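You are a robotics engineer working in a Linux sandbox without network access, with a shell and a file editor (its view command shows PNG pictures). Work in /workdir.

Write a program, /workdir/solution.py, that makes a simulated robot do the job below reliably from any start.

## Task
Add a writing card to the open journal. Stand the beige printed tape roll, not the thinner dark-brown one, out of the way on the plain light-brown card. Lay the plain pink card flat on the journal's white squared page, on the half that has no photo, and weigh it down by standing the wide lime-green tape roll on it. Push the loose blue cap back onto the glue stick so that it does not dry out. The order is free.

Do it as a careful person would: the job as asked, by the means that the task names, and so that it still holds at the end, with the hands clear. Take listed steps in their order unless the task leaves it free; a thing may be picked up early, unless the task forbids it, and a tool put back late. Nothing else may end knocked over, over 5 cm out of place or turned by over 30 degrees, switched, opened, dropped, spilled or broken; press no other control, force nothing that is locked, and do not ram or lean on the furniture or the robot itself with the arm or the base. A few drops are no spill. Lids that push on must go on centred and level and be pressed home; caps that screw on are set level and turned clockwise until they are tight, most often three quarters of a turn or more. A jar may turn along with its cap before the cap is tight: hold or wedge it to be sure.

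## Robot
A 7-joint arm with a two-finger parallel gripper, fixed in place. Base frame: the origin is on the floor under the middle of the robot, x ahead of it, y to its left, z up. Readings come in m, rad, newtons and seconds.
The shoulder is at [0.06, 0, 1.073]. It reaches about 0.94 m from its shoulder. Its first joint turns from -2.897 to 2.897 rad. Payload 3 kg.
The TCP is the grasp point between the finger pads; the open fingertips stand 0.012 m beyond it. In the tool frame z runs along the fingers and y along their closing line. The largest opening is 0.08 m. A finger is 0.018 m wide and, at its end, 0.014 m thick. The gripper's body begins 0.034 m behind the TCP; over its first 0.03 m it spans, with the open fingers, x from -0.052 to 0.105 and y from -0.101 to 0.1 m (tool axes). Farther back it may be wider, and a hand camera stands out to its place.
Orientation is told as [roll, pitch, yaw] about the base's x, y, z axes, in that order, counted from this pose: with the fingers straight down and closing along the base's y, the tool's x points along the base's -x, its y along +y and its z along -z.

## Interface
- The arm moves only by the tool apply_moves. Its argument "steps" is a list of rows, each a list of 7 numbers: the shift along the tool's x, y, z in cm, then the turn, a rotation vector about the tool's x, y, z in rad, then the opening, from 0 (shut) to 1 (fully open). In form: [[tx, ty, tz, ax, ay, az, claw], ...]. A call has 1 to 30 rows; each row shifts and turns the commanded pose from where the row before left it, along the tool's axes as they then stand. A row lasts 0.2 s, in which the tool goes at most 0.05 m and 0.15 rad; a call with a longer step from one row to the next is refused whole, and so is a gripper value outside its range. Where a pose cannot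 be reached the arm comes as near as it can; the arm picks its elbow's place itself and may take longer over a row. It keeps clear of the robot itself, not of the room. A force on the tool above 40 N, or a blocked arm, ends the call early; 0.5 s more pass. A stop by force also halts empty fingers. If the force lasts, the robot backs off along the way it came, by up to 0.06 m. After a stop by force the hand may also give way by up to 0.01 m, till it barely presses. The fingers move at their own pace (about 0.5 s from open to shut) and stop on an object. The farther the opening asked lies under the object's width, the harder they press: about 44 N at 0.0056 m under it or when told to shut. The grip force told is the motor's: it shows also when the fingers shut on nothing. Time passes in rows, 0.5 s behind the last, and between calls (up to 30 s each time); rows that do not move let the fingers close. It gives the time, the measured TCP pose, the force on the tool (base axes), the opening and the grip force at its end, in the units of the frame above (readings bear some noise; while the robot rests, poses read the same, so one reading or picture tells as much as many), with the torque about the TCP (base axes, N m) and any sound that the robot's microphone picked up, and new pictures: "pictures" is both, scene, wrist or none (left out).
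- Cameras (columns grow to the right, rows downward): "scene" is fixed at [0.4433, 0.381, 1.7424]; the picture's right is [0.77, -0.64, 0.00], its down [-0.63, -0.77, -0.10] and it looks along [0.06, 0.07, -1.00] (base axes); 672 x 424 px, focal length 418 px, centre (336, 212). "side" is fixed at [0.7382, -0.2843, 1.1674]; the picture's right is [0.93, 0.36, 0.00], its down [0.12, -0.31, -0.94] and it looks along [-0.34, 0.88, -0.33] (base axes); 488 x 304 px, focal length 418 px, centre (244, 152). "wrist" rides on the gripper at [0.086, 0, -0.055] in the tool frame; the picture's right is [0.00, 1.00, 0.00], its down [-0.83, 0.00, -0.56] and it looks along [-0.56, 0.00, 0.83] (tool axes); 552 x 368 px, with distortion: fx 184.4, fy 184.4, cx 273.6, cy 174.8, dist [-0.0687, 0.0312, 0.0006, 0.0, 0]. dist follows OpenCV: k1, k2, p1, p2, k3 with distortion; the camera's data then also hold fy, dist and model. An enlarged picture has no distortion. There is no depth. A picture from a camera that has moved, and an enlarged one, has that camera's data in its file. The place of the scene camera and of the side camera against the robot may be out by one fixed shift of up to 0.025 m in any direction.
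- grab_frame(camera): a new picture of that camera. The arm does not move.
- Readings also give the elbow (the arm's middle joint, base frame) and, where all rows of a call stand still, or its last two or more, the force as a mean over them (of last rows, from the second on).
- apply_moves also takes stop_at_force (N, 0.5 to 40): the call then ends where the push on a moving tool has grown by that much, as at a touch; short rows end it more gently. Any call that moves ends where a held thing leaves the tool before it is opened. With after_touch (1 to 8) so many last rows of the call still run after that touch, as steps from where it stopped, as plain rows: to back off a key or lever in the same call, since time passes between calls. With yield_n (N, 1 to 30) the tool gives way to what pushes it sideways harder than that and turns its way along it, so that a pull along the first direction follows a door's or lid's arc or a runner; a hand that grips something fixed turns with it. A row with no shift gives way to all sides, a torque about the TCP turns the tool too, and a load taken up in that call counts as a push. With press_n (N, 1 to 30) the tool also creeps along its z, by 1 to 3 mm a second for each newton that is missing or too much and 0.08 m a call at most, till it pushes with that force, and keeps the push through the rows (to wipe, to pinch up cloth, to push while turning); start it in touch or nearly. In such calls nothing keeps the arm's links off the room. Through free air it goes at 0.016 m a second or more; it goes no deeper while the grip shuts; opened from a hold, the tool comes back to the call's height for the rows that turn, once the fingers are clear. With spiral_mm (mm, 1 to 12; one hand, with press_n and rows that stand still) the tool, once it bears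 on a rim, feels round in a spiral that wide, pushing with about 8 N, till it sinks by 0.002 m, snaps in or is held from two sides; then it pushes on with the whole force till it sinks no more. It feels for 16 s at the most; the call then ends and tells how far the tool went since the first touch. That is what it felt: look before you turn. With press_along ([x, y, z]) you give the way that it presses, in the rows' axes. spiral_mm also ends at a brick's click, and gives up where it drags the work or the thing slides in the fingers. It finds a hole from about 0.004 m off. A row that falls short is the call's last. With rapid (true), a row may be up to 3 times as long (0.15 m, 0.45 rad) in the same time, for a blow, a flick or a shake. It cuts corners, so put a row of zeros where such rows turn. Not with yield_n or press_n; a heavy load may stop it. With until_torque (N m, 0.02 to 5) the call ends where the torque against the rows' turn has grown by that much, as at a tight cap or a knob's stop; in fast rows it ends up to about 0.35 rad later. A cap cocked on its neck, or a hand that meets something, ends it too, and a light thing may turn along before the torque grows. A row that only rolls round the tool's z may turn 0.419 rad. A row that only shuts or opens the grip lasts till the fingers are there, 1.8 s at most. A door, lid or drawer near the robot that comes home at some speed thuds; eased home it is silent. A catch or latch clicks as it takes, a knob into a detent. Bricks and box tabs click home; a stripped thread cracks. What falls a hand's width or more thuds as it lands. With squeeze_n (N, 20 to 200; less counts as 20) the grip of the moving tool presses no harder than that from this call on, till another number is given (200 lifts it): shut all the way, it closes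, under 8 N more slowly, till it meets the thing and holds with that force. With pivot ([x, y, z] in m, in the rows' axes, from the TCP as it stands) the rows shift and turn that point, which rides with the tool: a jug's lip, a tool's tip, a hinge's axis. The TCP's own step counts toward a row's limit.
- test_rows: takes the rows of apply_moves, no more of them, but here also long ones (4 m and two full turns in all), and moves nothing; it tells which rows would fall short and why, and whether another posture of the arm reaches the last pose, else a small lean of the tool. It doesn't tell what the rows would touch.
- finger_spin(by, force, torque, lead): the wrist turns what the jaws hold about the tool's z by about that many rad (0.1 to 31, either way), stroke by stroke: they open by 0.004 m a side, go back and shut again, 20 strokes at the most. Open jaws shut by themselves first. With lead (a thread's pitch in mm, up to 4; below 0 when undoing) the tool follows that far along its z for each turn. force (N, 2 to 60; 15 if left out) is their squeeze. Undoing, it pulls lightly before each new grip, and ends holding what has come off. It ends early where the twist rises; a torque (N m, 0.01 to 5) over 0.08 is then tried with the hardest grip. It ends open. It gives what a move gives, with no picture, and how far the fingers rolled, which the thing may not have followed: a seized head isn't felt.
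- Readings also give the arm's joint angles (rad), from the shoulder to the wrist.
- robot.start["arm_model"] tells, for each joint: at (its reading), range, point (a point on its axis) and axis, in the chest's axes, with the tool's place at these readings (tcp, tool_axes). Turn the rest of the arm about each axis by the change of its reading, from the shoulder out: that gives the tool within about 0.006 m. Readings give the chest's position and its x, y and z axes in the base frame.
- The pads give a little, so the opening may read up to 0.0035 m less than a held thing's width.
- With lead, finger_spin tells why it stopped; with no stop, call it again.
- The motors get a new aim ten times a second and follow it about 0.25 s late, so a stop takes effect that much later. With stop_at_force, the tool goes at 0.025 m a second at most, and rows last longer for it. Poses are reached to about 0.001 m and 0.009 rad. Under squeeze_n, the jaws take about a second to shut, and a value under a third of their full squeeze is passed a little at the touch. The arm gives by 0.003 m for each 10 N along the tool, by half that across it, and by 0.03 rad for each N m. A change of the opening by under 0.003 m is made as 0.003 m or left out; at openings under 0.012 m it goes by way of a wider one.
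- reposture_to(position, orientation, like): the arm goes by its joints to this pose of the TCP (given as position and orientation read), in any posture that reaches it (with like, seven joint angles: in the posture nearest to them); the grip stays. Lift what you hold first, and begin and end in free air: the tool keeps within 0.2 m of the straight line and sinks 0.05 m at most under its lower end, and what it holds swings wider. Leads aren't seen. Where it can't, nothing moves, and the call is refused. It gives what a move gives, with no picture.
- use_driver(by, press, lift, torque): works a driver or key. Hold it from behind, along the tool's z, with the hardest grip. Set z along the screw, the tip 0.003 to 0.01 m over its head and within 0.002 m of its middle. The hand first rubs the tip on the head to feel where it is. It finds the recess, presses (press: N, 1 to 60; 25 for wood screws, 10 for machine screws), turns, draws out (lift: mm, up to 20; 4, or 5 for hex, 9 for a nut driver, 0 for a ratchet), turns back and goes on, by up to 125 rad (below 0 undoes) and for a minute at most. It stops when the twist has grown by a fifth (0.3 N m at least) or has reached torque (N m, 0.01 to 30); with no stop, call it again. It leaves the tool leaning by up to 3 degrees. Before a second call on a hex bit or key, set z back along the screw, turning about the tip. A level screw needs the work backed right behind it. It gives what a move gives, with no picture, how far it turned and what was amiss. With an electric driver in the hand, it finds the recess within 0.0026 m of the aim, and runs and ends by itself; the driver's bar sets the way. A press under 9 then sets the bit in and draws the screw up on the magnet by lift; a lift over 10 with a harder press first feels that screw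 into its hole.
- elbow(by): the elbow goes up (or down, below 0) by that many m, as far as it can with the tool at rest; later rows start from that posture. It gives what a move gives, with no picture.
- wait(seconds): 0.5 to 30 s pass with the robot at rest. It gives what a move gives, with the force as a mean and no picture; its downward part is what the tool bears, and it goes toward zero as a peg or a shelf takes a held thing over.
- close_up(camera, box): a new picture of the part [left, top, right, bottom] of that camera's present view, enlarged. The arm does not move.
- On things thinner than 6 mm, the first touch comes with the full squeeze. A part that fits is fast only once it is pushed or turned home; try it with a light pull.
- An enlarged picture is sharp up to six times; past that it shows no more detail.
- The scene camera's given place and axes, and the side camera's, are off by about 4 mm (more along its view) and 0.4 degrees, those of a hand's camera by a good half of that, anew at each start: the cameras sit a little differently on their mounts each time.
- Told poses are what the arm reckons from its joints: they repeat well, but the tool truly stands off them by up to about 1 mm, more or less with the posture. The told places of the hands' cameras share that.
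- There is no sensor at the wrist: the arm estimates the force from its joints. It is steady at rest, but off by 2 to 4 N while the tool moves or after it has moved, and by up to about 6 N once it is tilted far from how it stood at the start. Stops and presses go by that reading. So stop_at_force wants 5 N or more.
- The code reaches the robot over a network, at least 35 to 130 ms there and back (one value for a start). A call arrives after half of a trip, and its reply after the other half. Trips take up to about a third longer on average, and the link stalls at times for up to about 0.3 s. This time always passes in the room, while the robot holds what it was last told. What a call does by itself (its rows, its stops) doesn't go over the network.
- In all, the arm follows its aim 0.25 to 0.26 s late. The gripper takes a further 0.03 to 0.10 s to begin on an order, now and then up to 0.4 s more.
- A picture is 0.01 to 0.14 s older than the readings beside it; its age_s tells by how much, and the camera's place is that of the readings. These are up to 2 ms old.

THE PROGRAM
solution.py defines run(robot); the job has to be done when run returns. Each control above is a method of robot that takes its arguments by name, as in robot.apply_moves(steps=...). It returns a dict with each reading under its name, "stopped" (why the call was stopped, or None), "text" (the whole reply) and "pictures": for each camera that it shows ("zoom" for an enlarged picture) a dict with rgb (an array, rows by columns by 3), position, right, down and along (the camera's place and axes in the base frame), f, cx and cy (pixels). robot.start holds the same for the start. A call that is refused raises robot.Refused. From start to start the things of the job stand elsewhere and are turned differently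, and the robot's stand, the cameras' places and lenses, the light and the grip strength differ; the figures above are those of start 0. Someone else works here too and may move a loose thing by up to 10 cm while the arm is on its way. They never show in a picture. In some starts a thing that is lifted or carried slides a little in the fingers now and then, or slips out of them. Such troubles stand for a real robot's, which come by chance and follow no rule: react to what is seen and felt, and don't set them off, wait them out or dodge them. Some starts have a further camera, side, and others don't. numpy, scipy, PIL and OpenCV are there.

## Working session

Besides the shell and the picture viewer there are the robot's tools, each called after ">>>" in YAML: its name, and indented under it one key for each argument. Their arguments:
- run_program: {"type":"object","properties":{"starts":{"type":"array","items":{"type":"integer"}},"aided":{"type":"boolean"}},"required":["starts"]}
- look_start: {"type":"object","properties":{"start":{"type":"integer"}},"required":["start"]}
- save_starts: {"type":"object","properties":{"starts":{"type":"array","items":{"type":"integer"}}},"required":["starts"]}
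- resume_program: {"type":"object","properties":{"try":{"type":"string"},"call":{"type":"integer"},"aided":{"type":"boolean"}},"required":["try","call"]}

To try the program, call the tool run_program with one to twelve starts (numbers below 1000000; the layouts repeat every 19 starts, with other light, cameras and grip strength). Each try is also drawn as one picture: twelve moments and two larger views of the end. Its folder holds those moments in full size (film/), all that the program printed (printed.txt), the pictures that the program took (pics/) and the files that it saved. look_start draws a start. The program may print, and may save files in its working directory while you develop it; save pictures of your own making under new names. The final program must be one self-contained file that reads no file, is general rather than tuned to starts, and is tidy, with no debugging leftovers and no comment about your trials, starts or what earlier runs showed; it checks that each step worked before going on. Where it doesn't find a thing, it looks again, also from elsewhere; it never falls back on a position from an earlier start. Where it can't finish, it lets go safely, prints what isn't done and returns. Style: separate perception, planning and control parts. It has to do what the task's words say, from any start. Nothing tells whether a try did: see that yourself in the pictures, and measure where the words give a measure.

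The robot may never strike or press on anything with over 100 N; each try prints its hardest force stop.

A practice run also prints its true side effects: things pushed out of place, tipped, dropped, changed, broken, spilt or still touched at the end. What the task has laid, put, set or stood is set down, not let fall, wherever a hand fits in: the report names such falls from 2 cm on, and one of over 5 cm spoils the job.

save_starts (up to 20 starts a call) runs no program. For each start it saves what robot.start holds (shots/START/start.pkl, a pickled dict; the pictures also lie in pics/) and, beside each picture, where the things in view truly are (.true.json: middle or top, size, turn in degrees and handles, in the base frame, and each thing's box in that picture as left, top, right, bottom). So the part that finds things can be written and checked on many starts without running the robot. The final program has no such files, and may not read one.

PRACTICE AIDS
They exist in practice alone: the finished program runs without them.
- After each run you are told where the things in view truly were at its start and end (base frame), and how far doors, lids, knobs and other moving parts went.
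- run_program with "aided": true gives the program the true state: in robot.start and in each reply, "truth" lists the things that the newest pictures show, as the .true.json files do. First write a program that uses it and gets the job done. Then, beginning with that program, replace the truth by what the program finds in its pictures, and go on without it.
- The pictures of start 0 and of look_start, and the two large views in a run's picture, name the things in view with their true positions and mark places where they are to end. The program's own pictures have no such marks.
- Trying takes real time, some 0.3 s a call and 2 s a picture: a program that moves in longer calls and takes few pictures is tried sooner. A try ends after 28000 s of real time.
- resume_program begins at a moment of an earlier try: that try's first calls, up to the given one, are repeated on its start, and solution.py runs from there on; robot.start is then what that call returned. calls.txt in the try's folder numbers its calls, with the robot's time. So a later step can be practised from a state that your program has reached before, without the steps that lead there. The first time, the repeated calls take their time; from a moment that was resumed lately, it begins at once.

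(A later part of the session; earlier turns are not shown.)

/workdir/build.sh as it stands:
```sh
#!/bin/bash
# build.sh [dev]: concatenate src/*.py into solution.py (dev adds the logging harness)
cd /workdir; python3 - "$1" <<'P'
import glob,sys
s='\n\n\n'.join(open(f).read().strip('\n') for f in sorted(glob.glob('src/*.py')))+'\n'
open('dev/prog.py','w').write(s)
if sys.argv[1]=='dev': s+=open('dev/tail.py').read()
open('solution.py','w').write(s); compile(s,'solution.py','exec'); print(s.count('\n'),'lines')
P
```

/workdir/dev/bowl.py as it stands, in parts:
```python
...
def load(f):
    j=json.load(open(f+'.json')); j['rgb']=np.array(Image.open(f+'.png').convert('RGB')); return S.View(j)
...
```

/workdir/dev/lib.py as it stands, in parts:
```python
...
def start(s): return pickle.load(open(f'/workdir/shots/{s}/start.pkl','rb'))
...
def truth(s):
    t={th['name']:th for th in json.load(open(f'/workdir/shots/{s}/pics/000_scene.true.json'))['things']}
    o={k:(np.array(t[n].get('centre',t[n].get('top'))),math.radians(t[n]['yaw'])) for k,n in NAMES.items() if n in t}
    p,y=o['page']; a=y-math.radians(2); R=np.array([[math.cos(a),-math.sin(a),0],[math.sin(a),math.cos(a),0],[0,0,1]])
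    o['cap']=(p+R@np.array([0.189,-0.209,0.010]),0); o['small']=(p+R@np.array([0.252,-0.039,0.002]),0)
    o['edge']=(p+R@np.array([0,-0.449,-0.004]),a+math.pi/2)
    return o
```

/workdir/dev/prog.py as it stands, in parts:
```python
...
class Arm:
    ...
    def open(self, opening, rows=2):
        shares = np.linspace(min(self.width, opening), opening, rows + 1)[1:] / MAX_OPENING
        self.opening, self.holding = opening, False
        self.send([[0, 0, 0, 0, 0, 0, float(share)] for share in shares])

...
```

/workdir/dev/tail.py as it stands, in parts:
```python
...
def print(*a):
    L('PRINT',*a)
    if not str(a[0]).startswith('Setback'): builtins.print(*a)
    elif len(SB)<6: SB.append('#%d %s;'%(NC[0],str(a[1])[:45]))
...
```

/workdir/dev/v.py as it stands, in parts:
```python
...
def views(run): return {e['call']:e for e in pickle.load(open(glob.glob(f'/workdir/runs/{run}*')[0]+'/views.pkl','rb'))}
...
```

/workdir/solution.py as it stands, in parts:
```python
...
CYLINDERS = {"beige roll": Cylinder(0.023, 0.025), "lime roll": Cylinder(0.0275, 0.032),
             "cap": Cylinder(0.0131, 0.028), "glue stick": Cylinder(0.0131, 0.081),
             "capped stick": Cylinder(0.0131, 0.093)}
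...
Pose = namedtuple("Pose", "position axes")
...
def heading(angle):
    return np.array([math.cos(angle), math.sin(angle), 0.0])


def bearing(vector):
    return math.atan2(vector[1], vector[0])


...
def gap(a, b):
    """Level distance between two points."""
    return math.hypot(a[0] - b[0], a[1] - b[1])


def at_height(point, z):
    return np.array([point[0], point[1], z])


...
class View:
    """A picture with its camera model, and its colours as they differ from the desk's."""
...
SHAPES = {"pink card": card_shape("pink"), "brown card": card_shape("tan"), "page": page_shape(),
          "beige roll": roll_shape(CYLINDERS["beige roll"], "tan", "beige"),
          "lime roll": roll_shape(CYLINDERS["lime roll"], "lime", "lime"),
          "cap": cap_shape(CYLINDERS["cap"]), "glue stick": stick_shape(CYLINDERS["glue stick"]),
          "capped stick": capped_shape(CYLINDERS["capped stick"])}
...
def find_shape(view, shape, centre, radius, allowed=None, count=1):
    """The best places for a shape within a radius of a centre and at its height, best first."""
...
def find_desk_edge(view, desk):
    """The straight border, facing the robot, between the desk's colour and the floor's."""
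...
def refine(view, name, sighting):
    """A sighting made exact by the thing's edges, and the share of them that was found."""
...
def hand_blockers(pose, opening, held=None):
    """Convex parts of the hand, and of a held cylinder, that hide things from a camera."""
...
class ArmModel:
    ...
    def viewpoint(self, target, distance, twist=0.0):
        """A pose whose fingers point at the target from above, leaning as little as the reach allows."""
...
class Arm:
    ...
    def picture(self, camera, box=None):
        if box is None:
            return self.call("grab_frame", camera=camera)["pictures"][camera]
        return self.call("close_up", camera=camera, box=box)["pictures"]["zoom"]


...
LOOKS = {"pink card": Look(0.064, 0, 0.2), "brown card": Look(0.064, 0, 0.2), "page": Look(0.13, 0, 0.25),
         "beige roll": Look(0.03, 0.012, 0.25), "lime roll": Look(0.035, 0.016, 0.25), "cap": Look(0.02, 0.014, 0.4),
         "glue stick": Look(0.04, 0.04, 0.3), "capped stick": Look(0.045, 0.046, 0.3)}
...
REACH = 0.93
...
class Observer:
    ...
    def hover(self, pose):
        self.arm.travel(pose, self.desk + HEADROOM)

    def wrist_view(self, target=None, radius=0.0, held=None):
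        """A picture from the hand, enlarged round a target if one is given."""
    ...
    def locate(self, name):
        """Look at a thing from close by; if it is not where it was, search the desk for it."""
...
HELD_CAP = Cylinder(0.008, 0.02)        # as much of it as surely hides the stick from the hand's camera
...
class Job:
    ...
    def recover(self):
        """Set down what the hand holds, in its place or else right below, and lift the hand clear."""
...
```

```bash
cd /workdir && cmp solution.py dev/clean_v4.py && ls runs/071_start1055/pics | head -60 | tr '\n' ' '; ls runs/071_start1055/pics | wc -l; sed -n 40,100p runs/071_start1055/calls.txt | tr '\n' ';'
```

```text
000_scene.json 000_scene.png 000_side.json 000_side.png 000_wrist.json 000_wrist.png 002_zoom.json 002_zoom.png 005_zoom.json 005_zoom.png 007_zoom.json 007_zoom.png 010_zoom.json 010_zoom.png 012_zoom.json 012_zoom.png 015_zoom.json 015_zoom.png 017_zoom.json 017_zoom.png 019_zoom.json 019_zoom.png 023_wrist.json 023_wrist.png 025_zoom.json 025_zoom.png 027_zoom.json 027_zoom.png 029_zoom.json 029_zoom.png 032_zoom.json 032_zoom.png 034_zoom.json 034_zoom.png 036_zoom.json 036_zoom.png 038_zoom.json 038_zoom.png 041_zoom.json 041_zoom.png 044_zoom.json 044_zoom.png 046_zoom.json 046_zoom.png 048_zoom.json 048_zoom.png 050_zoom.json 050_zoom.png 053_zoom.json 053_zoom.png 054_wrist.json 054_wrist.png 056_zoom.json 056_zoom.png 058_zoom.json 058_zoom.png 061_zoom.json 061_zoom.png 063_zoom.json 063_zoom.png 808
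40 47.0 s apply_moves;41 47.0 s close_up;42 48.2 s apply_moves;43 48.3 s close_up;44 51.4 s apply_moves;45 51.5 s close_up;46 51.6 s grab_frame;47 55.0 s apply_moves;48 55.1 s close_up;49 55.9 s apply_moves;50 56.0 s close_up;51 57.4 s apply_moves;52 57.5 s close_up;53 58.5 s apply_moves;54 58.6 s close_up;55 59.8 s apply_moves;56 59.9 s close_up;57 61.9 s apply_moves;58 62.0 s close_up;59 63.3 s apply_moves;60 64.9 s apply_moves;61 67.4 s apply_moves;62 74.0 s apply_moves;63 75.8 s apply_moves;64 77.5 s apply_moves;65 79.7 s apply_moves;66 82.3 s apply_moves;67 82.4 s close_up;68 86.5 s apply_moves;69 86.5 s close_up;70 86.7 s grab_frame;71 89.3 s apply_moves;72 89.3 s close_up;73 92.4 s apply_moves;74 92.5 s close_up;75 94.6 s apply_moves;76 96.0 s apply_moves;77 96.0 s close_up;78 98.9 s apply_moves;79 98.9 s close_up;80 99.8 s apply_moves;81 101.2 s apply_moves;82 102.8 s apply_moves;83 107.1 s apply_moves;84 107.3 s close_up;85 108.1 s apply_moves;86 112.3 s apply_moves;87 113.2 s apply_moves;88 116.4 s apply_moves;89 123.0 s apply_moves;90 127.0 s apply_moves;91 128.3 s apply_moves;92 129.5 s apply_moves;93 130.5 s apply_moves;94 132.1 s apply_moves;95 133.0 s apply_moves;96 133.1 s close_up;97 137.4 s apply_moves;98 137.5 s close_up;99 140.2 s apply_moves;100 140.2 s close_up;
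```

View /workdir/runs/071_start1055/film.png

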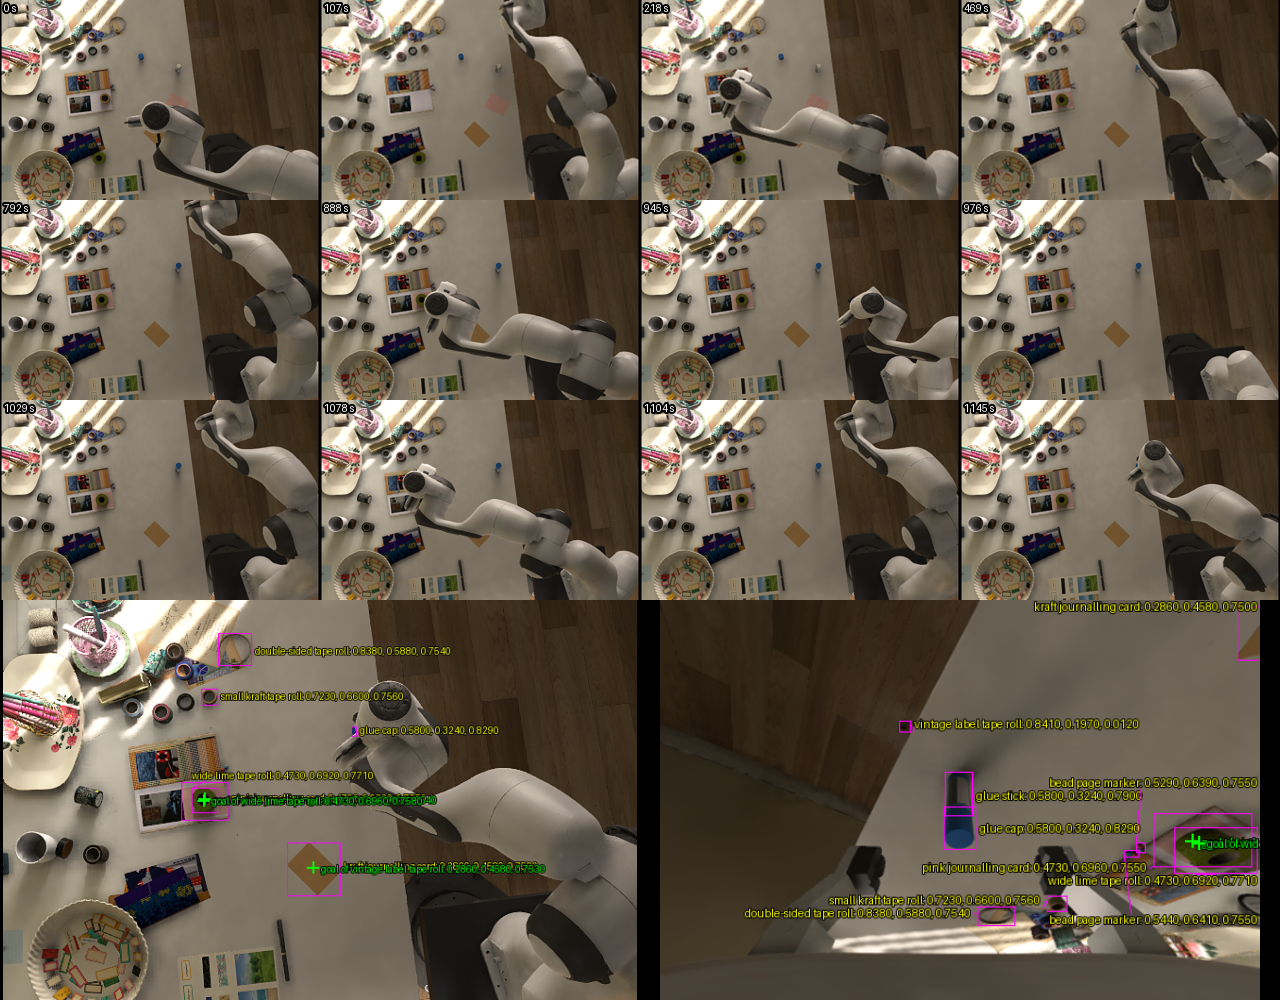

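```bash
cd /workdir && cat src/40_observer.py
```

```text
# ---------------------------------------------------------------- looking about

Look = namedtuple("Look", "size height sure")   # a thing's radius and middle height; the score that confirms it
LOOKS = {"pink card": Look(0.064, 0, 0.2), "brown card": Look(0.064, 0, 0.2), "page": Look(0.13, 0, 0.25),
         "beige roll": Look(0.03, 0.012, 0.25), "lime roll": Look(0.035, 0.016, 0.25), "cap": Look(0.02, 0.014, 0.4),
         "glue stick": Look(0.04, 0.04, 0.3), "capped stick": Look(0.045, 0.046, 0.3)}
HEADROOM = 0.11                         # over the desk, the hand travels above all that stands within reach
REACH = 0.93
LOOKOUTS = [(offset, 0.68) for offset in (0.0, -0.4, -0.8, -1.2, 0.4, 0.8, 1.2)] \
    + [(offset, 0.45) for offset in (1.1, 0.55, 0.0, -0.55, -1.1)]      # bearing from the journal's, and radius


class Observer:
    """Points the cameras at things, and remembers where each was last seen."""

    def __init__(self, arm):
        self.arm, self.model = arm, arm.model
        self.pictures = arm.robot.start["pictures"]
        self.lens, self.lens_pose = View(self.pictures["wrist"]), arm.pose
        self.camera_error = np.zeros(3)         # of the wrist camera's told place, in the tool's axes
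        self.desk = DESK_HEIGHT
        self.edge = find_desk_edge(View(self.pictures["scene"]), self.desk)
        self.places = {}
        self.surveyed, self.bystanders = [], np.empty((0, 3))       # spots; points on other things that stand there

    def on_desk(self, points):
        return ((points - self.edge.point) @ self.edge.inward > -0.04) \
            & (np.linalg.norm((points - self.model.shoulder)[..., :2], axis=-1) < REACH)

    def ground(self, point):
        """The point below this one on the desk, or on the journal."""
        page = self.places.get("page")
        local = page and ((point - page.position) @ turn(page.yaw * UP))[:2]
        on_journal = page and np.all((local > JOURNAL[0]) & (local < JOURNAL[1]))
        return at_height(point, self.desk + (PAGE_HEIGHT if on_journal else 0))

    def hover(self, pose):
        self.arm.travel(pose, self.desk + HEADROOM)

    def wrist_view(self, target=None, radius=0.0, held=None):
        """A picture from the hand, enlarged round a target if one is given."""
        pose, box, size = self.arm.pose, None, np.array([self.lens.width, self.lens.height])
        if target is not None:
            local = (ball(target, radius) - pose.position) @ pose.axes
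            pixels = np.clip(self.lens.project(self.lens_pose.position + local @ self.lens_pose.axes.T), 0, size)
            extent = size * max(np.max(np.ptp(pixels, axis=0) / size), 1 / 6)
            if extent[0] < 0.9 * size[0]:
                corner = np.clip((pixels.min(0) + pixels.max(0) - extent) / 2, 0, size - extent)
                box = [int(value) for value in (*corner, *(corner + extent))]
        return View(self.arm.picture("wrist", box), pose.axes @ self.camera_error,
                    hand_blockers(pose, self.arm.width, held))

    def recognise(self, view, name, near, radius, expected=None):
        """The thing's exact place in a close view, or None. Where it is expected, its outline alone will do."""
        fits = []
        if expected:
            sighting, share = refine(view, name, expected)
            if share > 0.7:
                return sighting
            fits.append((share if share > 0.5 else 0, sighting))
        ground = at_height(near, self.desk) if name == "page" else self.ground(near)
        for rough in find_shape(view, SHAPES[name], ground, radius, self.on_desk):
            away = heading(bearing(rough.position - view.origin))
            for shift in (0.0, -0.005, 0.005):
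                if rough.score > LOOKS[name].sure and all(share < 0.7 for share, _ in fits):
                    fits.append(refine(view, name, rough._replace(position=rough.position + shift * away))[::-1])
        share, sighting = max(fits, key=lambda fit: fit[0], default=(0, None))
        return sighting if share > 0.3 else None

    def glance(self, name, near=None, radius=0.02, held=None):
        """Look for a thing near a place, by default its last one, without moving; None if it is not there."""
        expected = self.places[name] if near is None else None
        near = expected.position if expected else near
        view = self.wrist_view(near + LOOKS[name].height * UP, LOOKS[name].size + radius + 0.015, held)
        sighting = self.recognise(view, name, near, radius, expected)
        if sighting:
            self.places[name] = sighting
        return sighting

    def behind_stick(self, point, twist):
        """Whether the glue stick hides a point from the hand above it, twisted like this."""
        stick = self.places.get("glue stick")
        if stick is None:
            return False
        beyond, aside, _ = (point - stick.position) @ turn((self.model.azimuth(point) + twist) * UP)
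        return bool(0 < beyond < 0.07 and abs(aside) < 0.03)

    def inspect(self, name, guess):
        """Go and look for a thing from above a place, and follow it if it lies off to one side."""
        for _ in range(3):
            twist = 0.0 if name.endswith("stick") else min((0.0, 1.5, -1.5), key=lambda t: self.behind_stick(guess, t))
            back = LOOKS[name].height * heading(self.model.azimuth(guess) + twist)      # so that its flank shows
            pose = self.model.viewpoint(at_height(guess - back, self.desk), 0.15, twist)
            if pose is None:
                return None
            self.hover(pose)
            sighting = self.glance(name, guess, 0.035) or self.glance(name, guess, 0.13)
            if sighting is None or gap(sighting.position, guess) < 0.03:
                return sighting
            guess = sighting.position
        return None

    def wide_views(self, name):
        """Pictures of the whole desk: from the fixed cameras, then from the hand at one lookout after another."""
        fixed = [camera for camera in ("scene", "side") if camera in self.pictures]
        if name.endswith("stick"):
            fixed.reverse()
        if name not in self.places:
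            yield from (View(self.pictures[camera]) for camera in fixed)
        yield from (View(self.arm.picture(camera)) for camera in fixed)
        page = self.places.get("page")
        middle = self.model.azimuth(page.position) if page else bearing(self.edge.inward)
        for offset, radius in LOOKOUTS:
            target = at_height(self.model.shoulder + (radius + 0.1) * heading(middle + offset), self.desk)
            if (target - self.edge.point) @ self.edge.inward > -0.1:
                self.hover(self.model.from_polar([radius, middle + offset, self.desk + 0.2, 0, 0, -0.1]))
                yield self.wrist_view(target, 0.2)
                if radius == LOOKOUTS[0][1]:
                    yield View(self.arm.picture("scene"))

    def guesses(self, name):
        if name in self.places:
            yield self.places[name].position
        for view in self.wide_views(name):
            for sighting in find_shape(view, SHAPES[name], at_height(self.model.shoulder, self.desk), REACH,
                                       self.on_desk, 2):
                if sighting.score > 0.6 * LOOKS[name].sure:
                    yield sighting.position
        if name == "cap" and "glue stick" in self.places:
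            stick = self.places["glue stick"].position
            yield stick + 0.03 * heading(self.model.azimuth(stick))

    def locate(self, name):
        """Look at a thing from close by; if it is not where it was, search the desk for it."""
        tried = []
        for guess in self.guesses(name):
            if all(gap(guess, other) > 0.025 for other in tried):
                tried.append(guess)
                sighting = self.inspect(name, guess)
                if sighting:
                    return sighting
        self.places.pop(name, None)
        raise NotFound(f"the {name} is nowhere to be seen")

    def survey(self, spot):
        """Map what else stands round a spot, from three places of the hand high above it."""
        ground = at_height(spot, self.desk)
        pose = self.model.viewpoint(ground, 0.27)
        if pose is None or any(gap(spot, other) < 0.03 for other in self.surveyed):
            return
        views = []
        for shift in (0 * UP, 0.05 * pose.axes[:, 1], -0.05 * heading(self.model.azimuth(spot))):
            self.hover(Pose(pose.position + shift, pose.axes))
            views.append(self.wrist_view(ground, 0.2))
        self.surveyed.append(spot)
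        points = np.vstack([self.bystanders, find_standing(views, ground)])
        self.bystanders = apart_from(np.unique(np.round(points / 0.005), axis=0) * 0.005, self.places)

    def obstacles(self, *without):
        """Points on all that has been seen on the desk, but for the named things."""
        self.bystanders = apart_from(self.bystanders, self.places)
        return np.vstack([obstacle_points(self.places, without), self.bystanders])

    def cap_mouth(self):
        """The direction in which the open end of the cap points."""
        cap, obstacles = self.places["cap"], self.obstacles("cap")
        for pose in peek_poses(self.model, cap, obstacles) if cap.lying else [self.arm.pose]:
            self.hover(pose)
            view = self.wrist_view(cap.position + LOOKS["cap"].height * UP, 0.04)
            seen = self.recognise(view, "cap", cap.position, 0.02, cap)
            if seen and seen.lying == cap.lying:
                return cap_frame(seen).axes[:, 2] * (1 if shows_bore(view, seen) else -1)
        raise NoRoom("there is no clear view of the cap's end")

    def measure_edge(self, near):
        """Take a close look at the desk's edge beside a place."""
        inside = (near - self.edge.point) @ self.edge.inward
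        for depth in (0.13, 0.17):
            pose = self.model.viewpoint(at_height(near + (depth - inside) * self.edge.inward, self.desk), 0.2)
            if pose is None:
                continue
            self.hover(pose)
            edge = self.edge._replace(point=at_height(self.edge.point, self.desk))
            edge, share = fit_desk_edge(self.wrist_view(), edge, near, 0.2)
            if share > 0.35:
                self.edge = edge
                return
        raise Setback("the desk's edge is not to be made out")

    def clutter_map(self):
        """A function that rates points from 0, bare desk as the hand now sees it, to 1."""
        view = self.wrist_view()
        covered = view.clear * (1 - np.maximum(view.colour("desk"), cv2.dilate(view.colour("pink"), np.ones((5, 5)))))
        return lambda points: view.read(covered, view.project(points)) \
            * ((points - self.edge.point) @ self.edge.inward > 0.01)

    def calibrate_camera(self, name):
        """Find how far the wrist camera sits off its told place, from a card seen with the hand twisted three ways."""
        card = self.locate(name)
        equations, measured = [], []
        for twist in (-1.5, 0.05, 1.6):
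            self.hover(Pose(card.position + 0.14 * UP, leaning(self.model.azimuth(card.position) + twist)))
            view = self.wrist_view(card.position, 0.1)
            seen = self.recognise(view, name, card.position, 0.02)
            if seen is None:
                raise Setback(f"the {name} has moved")
            measured.append(fit_card(view, seen, view.red, free_height=True)[0].position)
            equations.append(np.hstack([np.eye(2), -self.arm.pose.axes[:2, :2]]))
        equations, targets = np.vstack(equations), np.array(measured)[:, :2].ravel()
        solution = np.linalg.lstsq(equations, targets, rcond=None)[0]
        if np.abs(equations @ solution - targets).max() > 0.001 or np.abs(solution[2:]).max() > 0.012:
            raise Setback(f"the {name} has moved")
        self.camera_error[:2] += solution[2:]
        self.desk = np.mean(measured, 0)[2]
        self.places[name] = card._replace(position=at_height(solution, self.desk))

    def correct_height(self, felt):
        """The desk was felt at this height; what the wrist camera made of it was off by the difference."""
        rise = felt - self.desk
        self.camera_error[2] -= rise
        self.places = {name: seen._replace(position=seen.position + rise * UP) for name, seen in self.places.items()}
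        self.edge = self.edge._replace(point=at_height(self.edge.point, felt))
        self.desk = felt
```

```bash
cd /workdir && python3 - <<'E'
import json,glob,cv2,numpy as np
fs=sorted(glob.glob('runs/071_start1055/pics/*.png'))
fs=[f for f in fs if int(f.split('/')[-1].split('_')[0])<=100 ]
for f in fs[:46]:
    j=json.load(open(f[:-4]+'.json')); print(f.split('/')[-1][:-4], np.round(j['position'],2), round(j['f']), end=' | ')
ims=[]
sel=['000_scene','010_zoom','012_zoom','015_zoom','017_zoom','019_zoom','023_wrist','025_zoom','027_zoom']
for n in sel:
    im=cv2.resize(cv2.imread(f'runs/071_start1055/pics/{n}.png'),(420,280)); cv2.putText(im,n,(5,18),0,0.6,(0,255,255),2); ims.append(im)
cv2.imwrite('dev/m1055.png',np.vstack([np.hstack(ims[i:i+3]) for i in (0,3,6)]))
E
grep -n "def find_desk_edge" -A45 src/10_percept.py; grep -n "^def refine" -A40 src/10_percept.py
```

```text
000_scene [0.3  0.44 2.06] 582 | 000_side [-0.36  0.36  1.16] 418 | 000_wrist [0.25 0.45 1.13] 184 | 002_zoom [0.36 0.28 0.95] 444 | 005_zoom [0.35 0.4  0.94] 492 | 007_zoom [0.36 0.28 0.94] 494 | 010_zoom [0.48 0.29 0.94] 505 | 012_zoom [0.74 0.18 0.94] 330 | 015_zoom [0.71 0.18 1.06] 331 | 017_zoom [0.7  0.23 1.06] 333 | 019_zoom [0.67 0.17 1.06] 289 | 023_wrist [0.41 0.6  0.94] 184 | 025_zoom [0.41 0.58 1.06] 331 | 027_zoom [0.36 0.61 1.06] 333 | 029_zoom [0.38 0.54 1.06] 317 | 032_zoom [0.41 0.57 0.94] 584 | 034_zoom [0.18 0.63 0.96] 498 | 036_zoom [0.19 0.65 1.08] 336 | 038_zoom [0.14 0.66 1.08] 335 | 041_zoom [0.18 0.6  1.08] 302 | 044_zoom [0.59 0.43 0.96] 782 | 046_zoom [0.56 0.41 1.06] 331 | 048_zoom [0.53 0.44 1.06] 331 | 050_zoom [0.52 0.37 1.06] 345 | 053_zoom [0.41 0.63 0.93] 519 | 054_wrist [0.41 0.63 0.93] 184 | 056_zoom [0.51 0.26 0.96] 451 | 058_zoom [0.47 0.26 0.96] 464 |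 061_zoom [0.51 0.28 1.08] 352 | 063_zoom [0.48 0.32 1.08] 350 | 065_zoom [0.47 0.25 1.08] 339 | 067_zoom [0.36 0.29 0.96] 446 | 079_zoom [0.41 0.57 0.94] 574 | 082_zoom [0.73 0.18 0.94] 326 | 083_wrist [0.73 0.18 0.94] 184 | 085_zoom [0.47 0.26 0.95] 460 | 088_zoom [0.41 0.57 0.94] 581 | 091_zoom [0.43 0.6  0.85] 352 | 094_zoom [0.43 0.6  0.81] 313 | 100_zoom [0.75 0.18 0.88] 244 | 423:def find_desk_edge(view, desk):
424-    """The straight border, facing the robot, between the desk's colour and the floor's."""
425-    angles, distances, _ = grid(np.radians(np.arange(-180, 180, 2)), np.arange(0.1, 0.6, 0.01)).T
426-    feet = np.stack([distances * np.cos(angles), distances * np.sin(angles), desk + 0 * angles], -1)
427-    sides = [view.project(placed(grid([offset], np.linspace(-0.8, 0.8, 33)), feet, angles))
428-             for offset in (-0.015, 0.015, 0.05)]
429-    outer, inner, farther = (view.read(view.colour("desk"), pixels) for pixels in sides)
430-    seen = view.read(view.clear, sides[0]) * view.read(view.clear, sides[1])
431-    best = (seen * (np.minimum(inner, farther) - outer)).sum(1).argmax()
432-    return Edge(feet[best], heading(angles[best]))
433-
434-
435-def fit_desk_edge(view, edge, near, span):
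436-    """The edge, refined within a span to both sides of a point; the camera must be over the desk."""
437-    foot = near - ((near - edge.point) @ edge.inward) * edge.inward
438-    foot[2] = edge.point[2]
439-    points = grid([0.0], np.linspace(-span, span, 40))
440-    image = view.colour("desk") + 0.5 * view.light
441-    numbers, share = fit_outline(
442-        view, lambda n: [level_piece(image, points, 0 * points + [-1, 0, 0], foot + n[0] * edge.inward, n[1])],
443-        [0.0, bearing(edge.inward)], (0.045, 0.02, 0.008, 0.004))
444-    return Edge(foot + numbers[0] * edge.inward, heading(numbers[1])), share
445-
446-
447-def find_standing(views, ground):
448-    """Points on whatever stands up from the desk round a spot on it.
449-
450-    Each ray of the first view is followed up from the desk, to the height at which the other views agree with it."""
451-    span, heights, window = np.arange(-0.27, 0.27, 0.003), np.arange(0, 0.125, 0.005), (7, 7)
452-    feet = (ground + grid(span, span)).reshape(len(span), len(span), 3)
453-    rays = (views[0].origin - feet) / (views[0].origin[2] - ground[2])
454-
455-    def patches(view, points):
456-        """Round each point: the tones, their mean and their spread, which is not a number where they are hidden."""
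457-        pixels = view.project(points)
458-        tones = view.read(view.light, pixels)
459-        mean = cv2.blur(tones, window)
460-        spread = np.sqrt(np.abs(cv2.blur(tones ** 2, window) - mean ** 2) + 0.02 ** 2)
461-        return tones, mean, np.where(cv2.blur(view.read(view.clear, pixels), window) > 0.99, spread, np.nan)
462-
463-    def likeness(a, b):
464-        return (cv2.blur(a[0] * b[0], window) - a[1] * b[1]) / (a[2] * b[2])
465-
466-    first = patches(views[0], feet)
467-    scores = np.mean([[likeness(first, patches(view, feet + h * rays)) for h in heights] for view in views[1:]], 0)
468-    best, top = heights[np.nan_to_num(scores).argmax(0)], np.nan_to_num(scores).max(0)
474:def refine(view, name, sighting):
475-    """A sighting made exact by the thing's edges, and the share of them that was found."""
476-    if name == "page":
477-        return fit_page(view, sighting)
478-    if name.endswith("card"):
479-        return fit_card(view, sighting, view.red if name == "pink card" else view.yellow)
480-    if name.endswith("roll"):
481-        return fit_roll(view, sighting, CYLINDERS[name])
482-    if name.endswith("stick"):
483-        return fit_stick(view, sighting)
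484-    return fit_loose_cap(view, sighting)
485-
486-
487-def hand_blockers(pose, opening, held=None):
488-    """Convex parts of the hand, and of a held cylinder, that hide things from a camera."""
489-    parts = [grid([-0.03, 0.022], np.linspace(-0.105, 0.105, 9), [-0.034, -0.04])]
490-    for side in (-1, 1):
491-        tip = grid([-0.011, 0.011], side * (opening / 2 + np.array([-0.001, 0.016])), [0.0145, -0.008])
492-        root = grid([-0.013, 0.013], side * (opening / 2 + np.array([0.004, 0.032])), [-0.034])
493-        parts.append(np.vstack([tip, root]))
494-    if held is not None:
495-        parts.append(arcs([held.radius + 0.006], [-0.02, held.height]))
496-    return [pose.position + part @ pose.axes.T for part in parts]
```

View /workdir/dev/m1055.png

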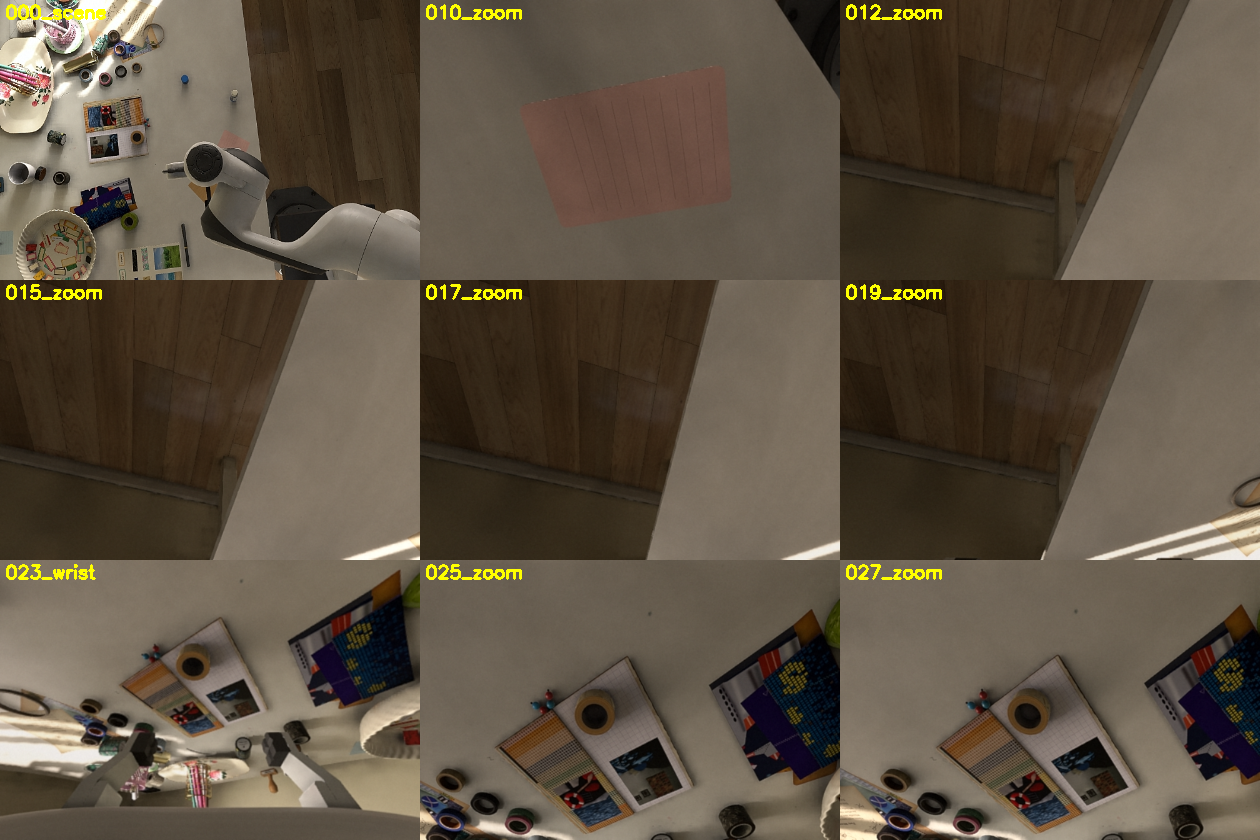

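```bash
cd /workdir && cat dev/lib.py | head -60; ls runs/*/views.pkl | wc -l; ls shots | wc -l; df -h . | tail -1; cat > dev/t40.py <<'E'
import sys,json,cv2,numpy as np
sys.path.insert(0,'/workdir')
from solution import *
def load(p):
    j=json.load(open(p+'.json')); j['rgb']=cv2.imread(p+'.png')[...,::-1].copy(); return j
if __name__=='__main__':
    d='runs/071_start1055/pics/'
    sc=View(load(d+'000_scene')); edge=find_desk_edge(sc,0.75); print(edge)
    ok=lambda p:((p-edge.point)@edge.inward>-0.04)&(np.linalg.norm((p-[0.06,0,0])[...,:2],axis=-1)<0.93)
    for s in find_shape(sc,SHAPES['brown card'],np.array([0.06,0,0.75]),0.93,ok,3): print('scene',s.position.round(3),round(s.score,2))
    g=find_shape(sc,SHAPES['brown card'],np.array([0.06,0,0.75]),0.93,ok,3)[0].position
    for n in ('012_zoom','082_zoom','083_wrist','100_zoom'):
        v=View(load(d+n))
        for r in (0.035,0.13):
            for s in find_shape(v,SHAPES['brown card'],g,r,ok):
                f,sh=refine(v,'brown card',s); print(n,r,s.position.round(3),round(s.score,2),f.position.round(3),round(sh,2))
E
python3 dev/t40.py
```

```text
import math, json, pickle, sys, time, glob, os
import numpy as np, cv2
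from PIL import Image
def loadpic(path):
    c=json.load(open(path+'.json')); c={k:(np.array(v) if isinstance(v,list) else v) for k,v in c.items()}
    c['rgb']=np.array(Image.open(path+'.png').convert('RGB')); return c
def start(s): return pickle.load(open(f'/workdir/shots/{s}/start.pkl','rb'))
NAMES={'beige':'vintage label tape roll','kraft':'kraft journalling card','pink':'pink journalling card','page':'squared page lower half','lime':'wide lime tape roll','stick':'glue stick','cap':'glue cap'}
def truth(s):
    t={th['name']:th for th in json.load(open(f'/workdir/shots/{s}/pics/000_scene.true.json'))['things']}
    o={k:(np.array(t[n].get('centre',t[n].get('top'))),math.radians(t[n]['yaw'])) for k,n in NAMES.items() if n in t}
    p,y=o['page']; a=y-math.radians(2); R=np.array([[math.cos(a),-math.sin(a),0],[math.sin(a),math.cos(a),0],[0,0,1]])
    o['cap']=(p+R@np.array([0.189,-0.209,0.010]),0); o['small']=(p+R@np.array([0.252,-0.039,0.002]),0)
    o['edge']=(p+R@np.array([0,-0.449,-0.004]),a+math.pi/2)
    return o
143
79
/dev/vda        252G   14G   68G  17% /
Edge(point=array([-0.00802688,  0.22985989,  0.75      ]), inward=array([-0.0348995 ,  0.99939083,  0.        ]))
scene [0.857 0.212 0.75 ] 0.26
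scene [0.281 0.194 0.75 ] 0.23
scene [0.295 0.47  0.75 ] 0.23
012_zoom 0.035 [0.844 0.22  0.75 ] 0.23 [0.844 0.218 0.75 ] 0.4
012_zoom 0.13 [0.844 0.22  0.75 ] 0.23 [0.845 0.217 0.75 ] 0.37
082_zoom 0.035 [0.837 0.219 0.75 ] 0.25 [0.836 0.218 0.75 ] 0.33
082_zoom 0.13 [0.837 0.219 0.75 ] 0.25 [0.836 0.218 0.75 ] 0.29
083_wrist 0.035 [0.838 0.229 0.75 ] 0.22 [0.839 0.232 0.75 ] 0.28
083_wrist 0.13 [0.834 0.217 0.75 ] 0.25 [0.835 0.216 0.75 ] 0.34
100_zoom 0.035 [0.847 0.213 0.75 ] 0.2 [0.848 0.214 0.75 ] 0.24
100_zoom 0.13 [0.955 0.228 0.75 ] 0.31 [0.956 0.23  0.75 ] 0.28
```

```bash
cd /workdir && cat > dev/t41.py <<'E'
"""true sightings: score and share in the saved close views"""
import sys,glob,pickle,numpy as np,os
os.environ['OMP_NUM_THREADS']='1'
sys.path.insert(0,'/workdir')
import cv2; cv2.setNumThreads(1)
from solution import *
from multiprocessing import Pool
TN={'beige roll':'vintage label tape roll','brown card':'kraft journalling card','pink card':'pink journalling card','page':'squared page lower half','lime roll':'wide lime tape roll','glue stick':'glue stick','capped stick':'glue stick','cap':'glue cap'}
def one(f):
    out=[]
    try: V=pickle.load(open(f,'rb'))
    except Exception: return out
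    for v in V:
        n=v.get('name')
        if n is None or 'error' not in v or TN[n] not in v['truth']: continue
        t=v['truth'][TN[n]]; c=np.array(t.get('centre',t.get('top')))
        if gap(c,v['near'])>v['radius'] or t.get('tilt',0)>10: continue
        pose=Pose(*v['pose']); w=v['width']; held=None
        if n=='brown card' and abs(w-0.046)<0.004: held=CYLINDERS['beige roll']
        if n=='pink card' and abs(w-0.055)<0.003 and c[2]>0.753: held=CYLINDERS['lime roll']
        if n=='glue stick' and abs(w-0.026)<0.003: held=HELD_CAP
        view=View(v['pic'],pose.axes@v['error'],hand_blockers(pose,w,held))
        z=0.75 if n=='page' or n.endswith('stick') else c[2]-(CYLINDERS[n].height/2 if n in CYLINDERS else 0)
        r=find_shape(view,SHAPES[n],at_height(c,z),0.02)
        if not r: out.append((f,v['call'],n,held is not None,0,0,1,w)); continue
        s,sh=refine(view,n,r[0])
        if sh<0.7:
            away=heading(bearing(r[0].position-view.origin))
            for d in (-0.005,0.005):
                s2,sh2=refine(view,n,r[0]._replace(position=r[0].position+d*away))
                if sh2>sh: s,sh=s2,sh2
        out.append((f,v['call'],n,held is not None,r[0].score,sh,gap(s.position,c),w))
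    return out
if __name__=='__main__':
    fs=sorted(glob.glob('runs/*/views.pkl'))
    seen=set(); sel=[]
    for f in fs[::-1]:
        s=f.split('start')[1].split('/')[0].split('_')[0]
        if s not in seen: seen.add(s); sel.append(f)
    print(len(sel))
    with Pool(2) as p: R=sum(p.map(one,sel,1),[])
    pickle.dump(R,open('dev/t41.pkl','wb'))
    for n in TN:
        for held in (False,True):
            a=np.array([r[4:7] for r in R if r[2]==n and r[3]==held and r[6]<0.008])
            if len(a): print(n,held,len(a),'bad',sum(r[2]==n and r[3]==held and r[6]>=0.008 for r in R),'score',np.percentile(a[:,0],[0,1,5,50]).round(2),'share',np.percentile(a[:,1],[0,1,5,50]).round(2),'prod',np.percentile(a[:,0]*a[:,1],[0,1,5,50]).round(2))
E
time python3 dev/t41.py
```

```text
81
beige roll False 445 bad 0 score [0.04 0.26 0.36 0.72] share [0.38 0.4  0.54 0.8 ] prod [0.02 0.15 0.27 0.52]
brown card False 254 bad 0 score [0.91 0.93 0.94 1.  ] share [0.5  0.5  0.71 1.  ] prod [0.47 0.5  0.71 1.  ]
brown card True 51 bad 0 score [0.22 0.25 0.34 0.47] share [0.71 0.74 0.93 1.  ] prod [0.22 0.25 0.34 0.47]
pink card False 1042 bad 32 score [0.43 0.53 0.64 1.  ] share [0.5  0.5  0.5  0.97] prod [0.28 0.33 0.47 0.77]
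pink card True 150 bad 20 score [0.29 0.35 0.36 0.43] share [0.27 0.65 0.75 0.9 ] prod [0.08 0.26 0.31 0.38]
page False 278 bad 2 score [0.17 0.37 0.39 0.58] share [0.48 0.5  0.55 0.72] prod [0.14 0.21 0.24 0.4 ]
lime roll False 436 bad 1 score [0.01 0.04 0.54 0.86] share [0.31 0.39 0.5  0.69] prod [0.01 0.03 0.3  0.57]
glue stick False 334 bad 0 score [0.13 0.31 0.48 0.82] share [0.63 0.71 0.78 0.9 ] prod [0.11 0.28 0.41 0.72]
glue stick True 129 bad 0 score [0.3  0.32 0.34 0.42] share [0.8  0.8  0.84 0.91] prod [0.25 0.26 0.31 0.38]
capped stick False 163 bad 0 score [0.61 0.62 0.71 0.98] share [0.73 0.76 0.81 0.91] prod [0.46 0.5  0.57 0.88]
cap False 411 bad 3 score [0.26 0.38 0.51 0.76] share [0.31 0.4  0.58 0.96] prod [0.19 0.27 0.38 0.7 ]
real	5m26.206s
user	10m4.455s
sys	0m5.729s
```

```bash
cd /workdir && cat > dev/t42.py <<'E'
import sys,os
sys.path.insert(0,'/workdir'); sys.path.insert(0,'/workdir/dev')
import cv2; cv2.setNumThreads(1)
from solution import *
import lib, pickle
from multiprocessing import Pool
K={'beige roll':'beige','brown card':'kraft','pink card':'pink','page':'page','lime roll':'lime','glue stick':'stick','cap':'cap'}
def one(s):
    out=[]
    try: T=lib.truth(s)
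    except Exception: return out
    st=lib.start(s); P=st['pictures']; edge=find_desk_edge(View(P['scene']),0.75)
    ok=lambda p:((p-edge.point)@edge.inward>-0.04)&(np.linalg.norm((p-[0.06,0,0])[...,:2],axis=-1)<0.93)
    e,a=T['edge']
    for cam in ('scene','side'):
        if cam not in P: continue
        v=View(P[cam])
        for n,k in K.items():
            if k not in T: continue
            for i,f in enumerate(find_shape(v,SHAPES[n],np.array([0.06,0,0.75]),0.93,ok,2)):
                if f.score>0.6*LOOKS[n].sure: out.append((s,cam,n,i,f.score,gap(f.position,T[k][0]),(f.position-e)@heading(a),(f.position-edge.point)@edge.inward))
    return out
if __name__=='__main__':
    with Pool(2) as p: R=sum(p.map(one,sorted(int(x) for x in os.listdir('shots')),1),[])
    pickle.dump(R,open('dev/t42.pkl','wb'))
    for n in K:
        for cam in ('scene','side'):
            t=[r for r in R if r[2]==n and r[1]==cam and r[5]<0.08]; f=[r for r in R if r[2]==n and r[1]==cam and r[5]>=0.08]
            print(n,cam,'true',len(t),np.percentile([r[4] for r in t] or [0],[0,10,50]).round(2),'min inside',round(min([r[7] for r in t] or [0]),3),'| false',len(f),'first',sum(r[3]==0 for r in f),'floor',sum(r[6]<0.01 for r in f),np.percentile([r[4] for r in f] or [0],[50,90,100]).round(2))
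E
time python3 dev/t42.py
cat > dev/y13.py <<'E'

# experiment: go and inspect false candidates
def run(robot):
    job=Job(robot); eye=job.eye; eye.pictures=robot.start['pictures']
    T={}
    for n in ('pink card','brown card','page','beige roll','lime roll','cap','glue stick'):
        try: T[n]=eye.locate(n).position
        except Setback: pass
    out=[]
    views=[View(eye.pictures[c]) for c in ('scene','side') if c in eye.pictures]+[View(job.arm.picture('scene'))]
    spots=[]
    for n in T:
        c=[s for v in views for s in find_shape(v,SHAPES[n],at_height(eye.model.shoulder,eye.desk),REACH,eye.on_desk,3) if gap(s.position,T[n])>0.1 and s.score>0.1]
        for s in sorted(c,key=lambda s:-s.score)[:3]:
            if all(gap(s.position,o)>0.08 for o in spots): spots.append(s.position)
    spots.sort(key=eye.model.azimuth)
    for g in spots:
        pose=eye.model.viewpoint(at_height(g,eye.desk),0.15)
        if pose is None: continue
        try: eye.hover(pose)
        except Setback: job.recover(); continue
        for r in (0.11,0.2):
            eye.wrist_view(g,r); out.append(dict(VIEWS[-1],near=g,radius=r))
    pickle.dump(dict(views=out,T=T,edge=tuple(eye.edge),places={k:tuple(v) for k,v in eye.places.items()}),open('neg.pkl','wb'))
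    builtins.print(len(spots),len(T))
E
./build.sh dev; cat solution.py dev/y13.py > s.tmp && mv s.tmp solution.py
```

```text
beige roll scene true 79 [0.55 0.71 0.83] min inside 0.427 | false 79 first 0 floor 79 [0.25 0.31 0.35]
beige roll side true 73 [0.16 0.2  0.39] min inside 0.388 | false 25 first 1 floor 24 [0.2  0.29 0.32]
brown card scene true 95 [0.29 0.36 0.94] min inside 0.11 | false 59 first 0 floor 43 [0.32 0.39 0.48]
brown card side true 112 [0.23 0.28 0.76] min inside 0.092 | false 18 first 0 floor 10 [0.26 0.35 0.41]
pink card scene true 135 [0.24 0.29 0.8 ] min inside 0.024 | false 0 first 0 floor 0 [0. 0. 0.]
pink card side true 120 [0.21 0.27 0.57] min inside 0.015 | false 12 first 0 floor 3 [0.26 0.31 0.33]
page scene true 138 [0.25 0.31 0.47] min inside 0.388 | false 20 first 0 floor 1 [0.31 0.33 0.34]
page side true 62 [0.21 0.26 0.33] min inside 0.385 | false 91 first 32 floor 0 [0.2  0.27 0.34]
lime roll scene true 79 [0.72 0.78 0.84] min inside 0.467 | false 0 first 0 floor 0 [0. 0. 0.]
lime roll side true 75 [0.18 0.21 0.37] min inside 0.433 | false 2 first 2 floor 0 [0.21 0.23 0.24]
glue stick scene true 23 [0.19 0.19 0.32] min inside 0.032 | false 41 first 28 floor 0 [0.22 0.28 0.39]
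glue stick side true 74 [0.19 0.33 0.69] min inside -0.019 | false 23 first 7 floor 1 [0.26 0.5  0.74]
cap scene true 79 [0.53 0.7  0.79] min inside 0.225 | false 13 first 0 floor 0 [0.29 0.37 0.44]
cap side true 135 [0.24 0.33 0.48] min inside 0.195 | false 20 first 0 floor 0 [0.38 0.41 0.43]
1985 lines
real	1m44.399s
user	3m20.285s
sys	0m2.153s
```

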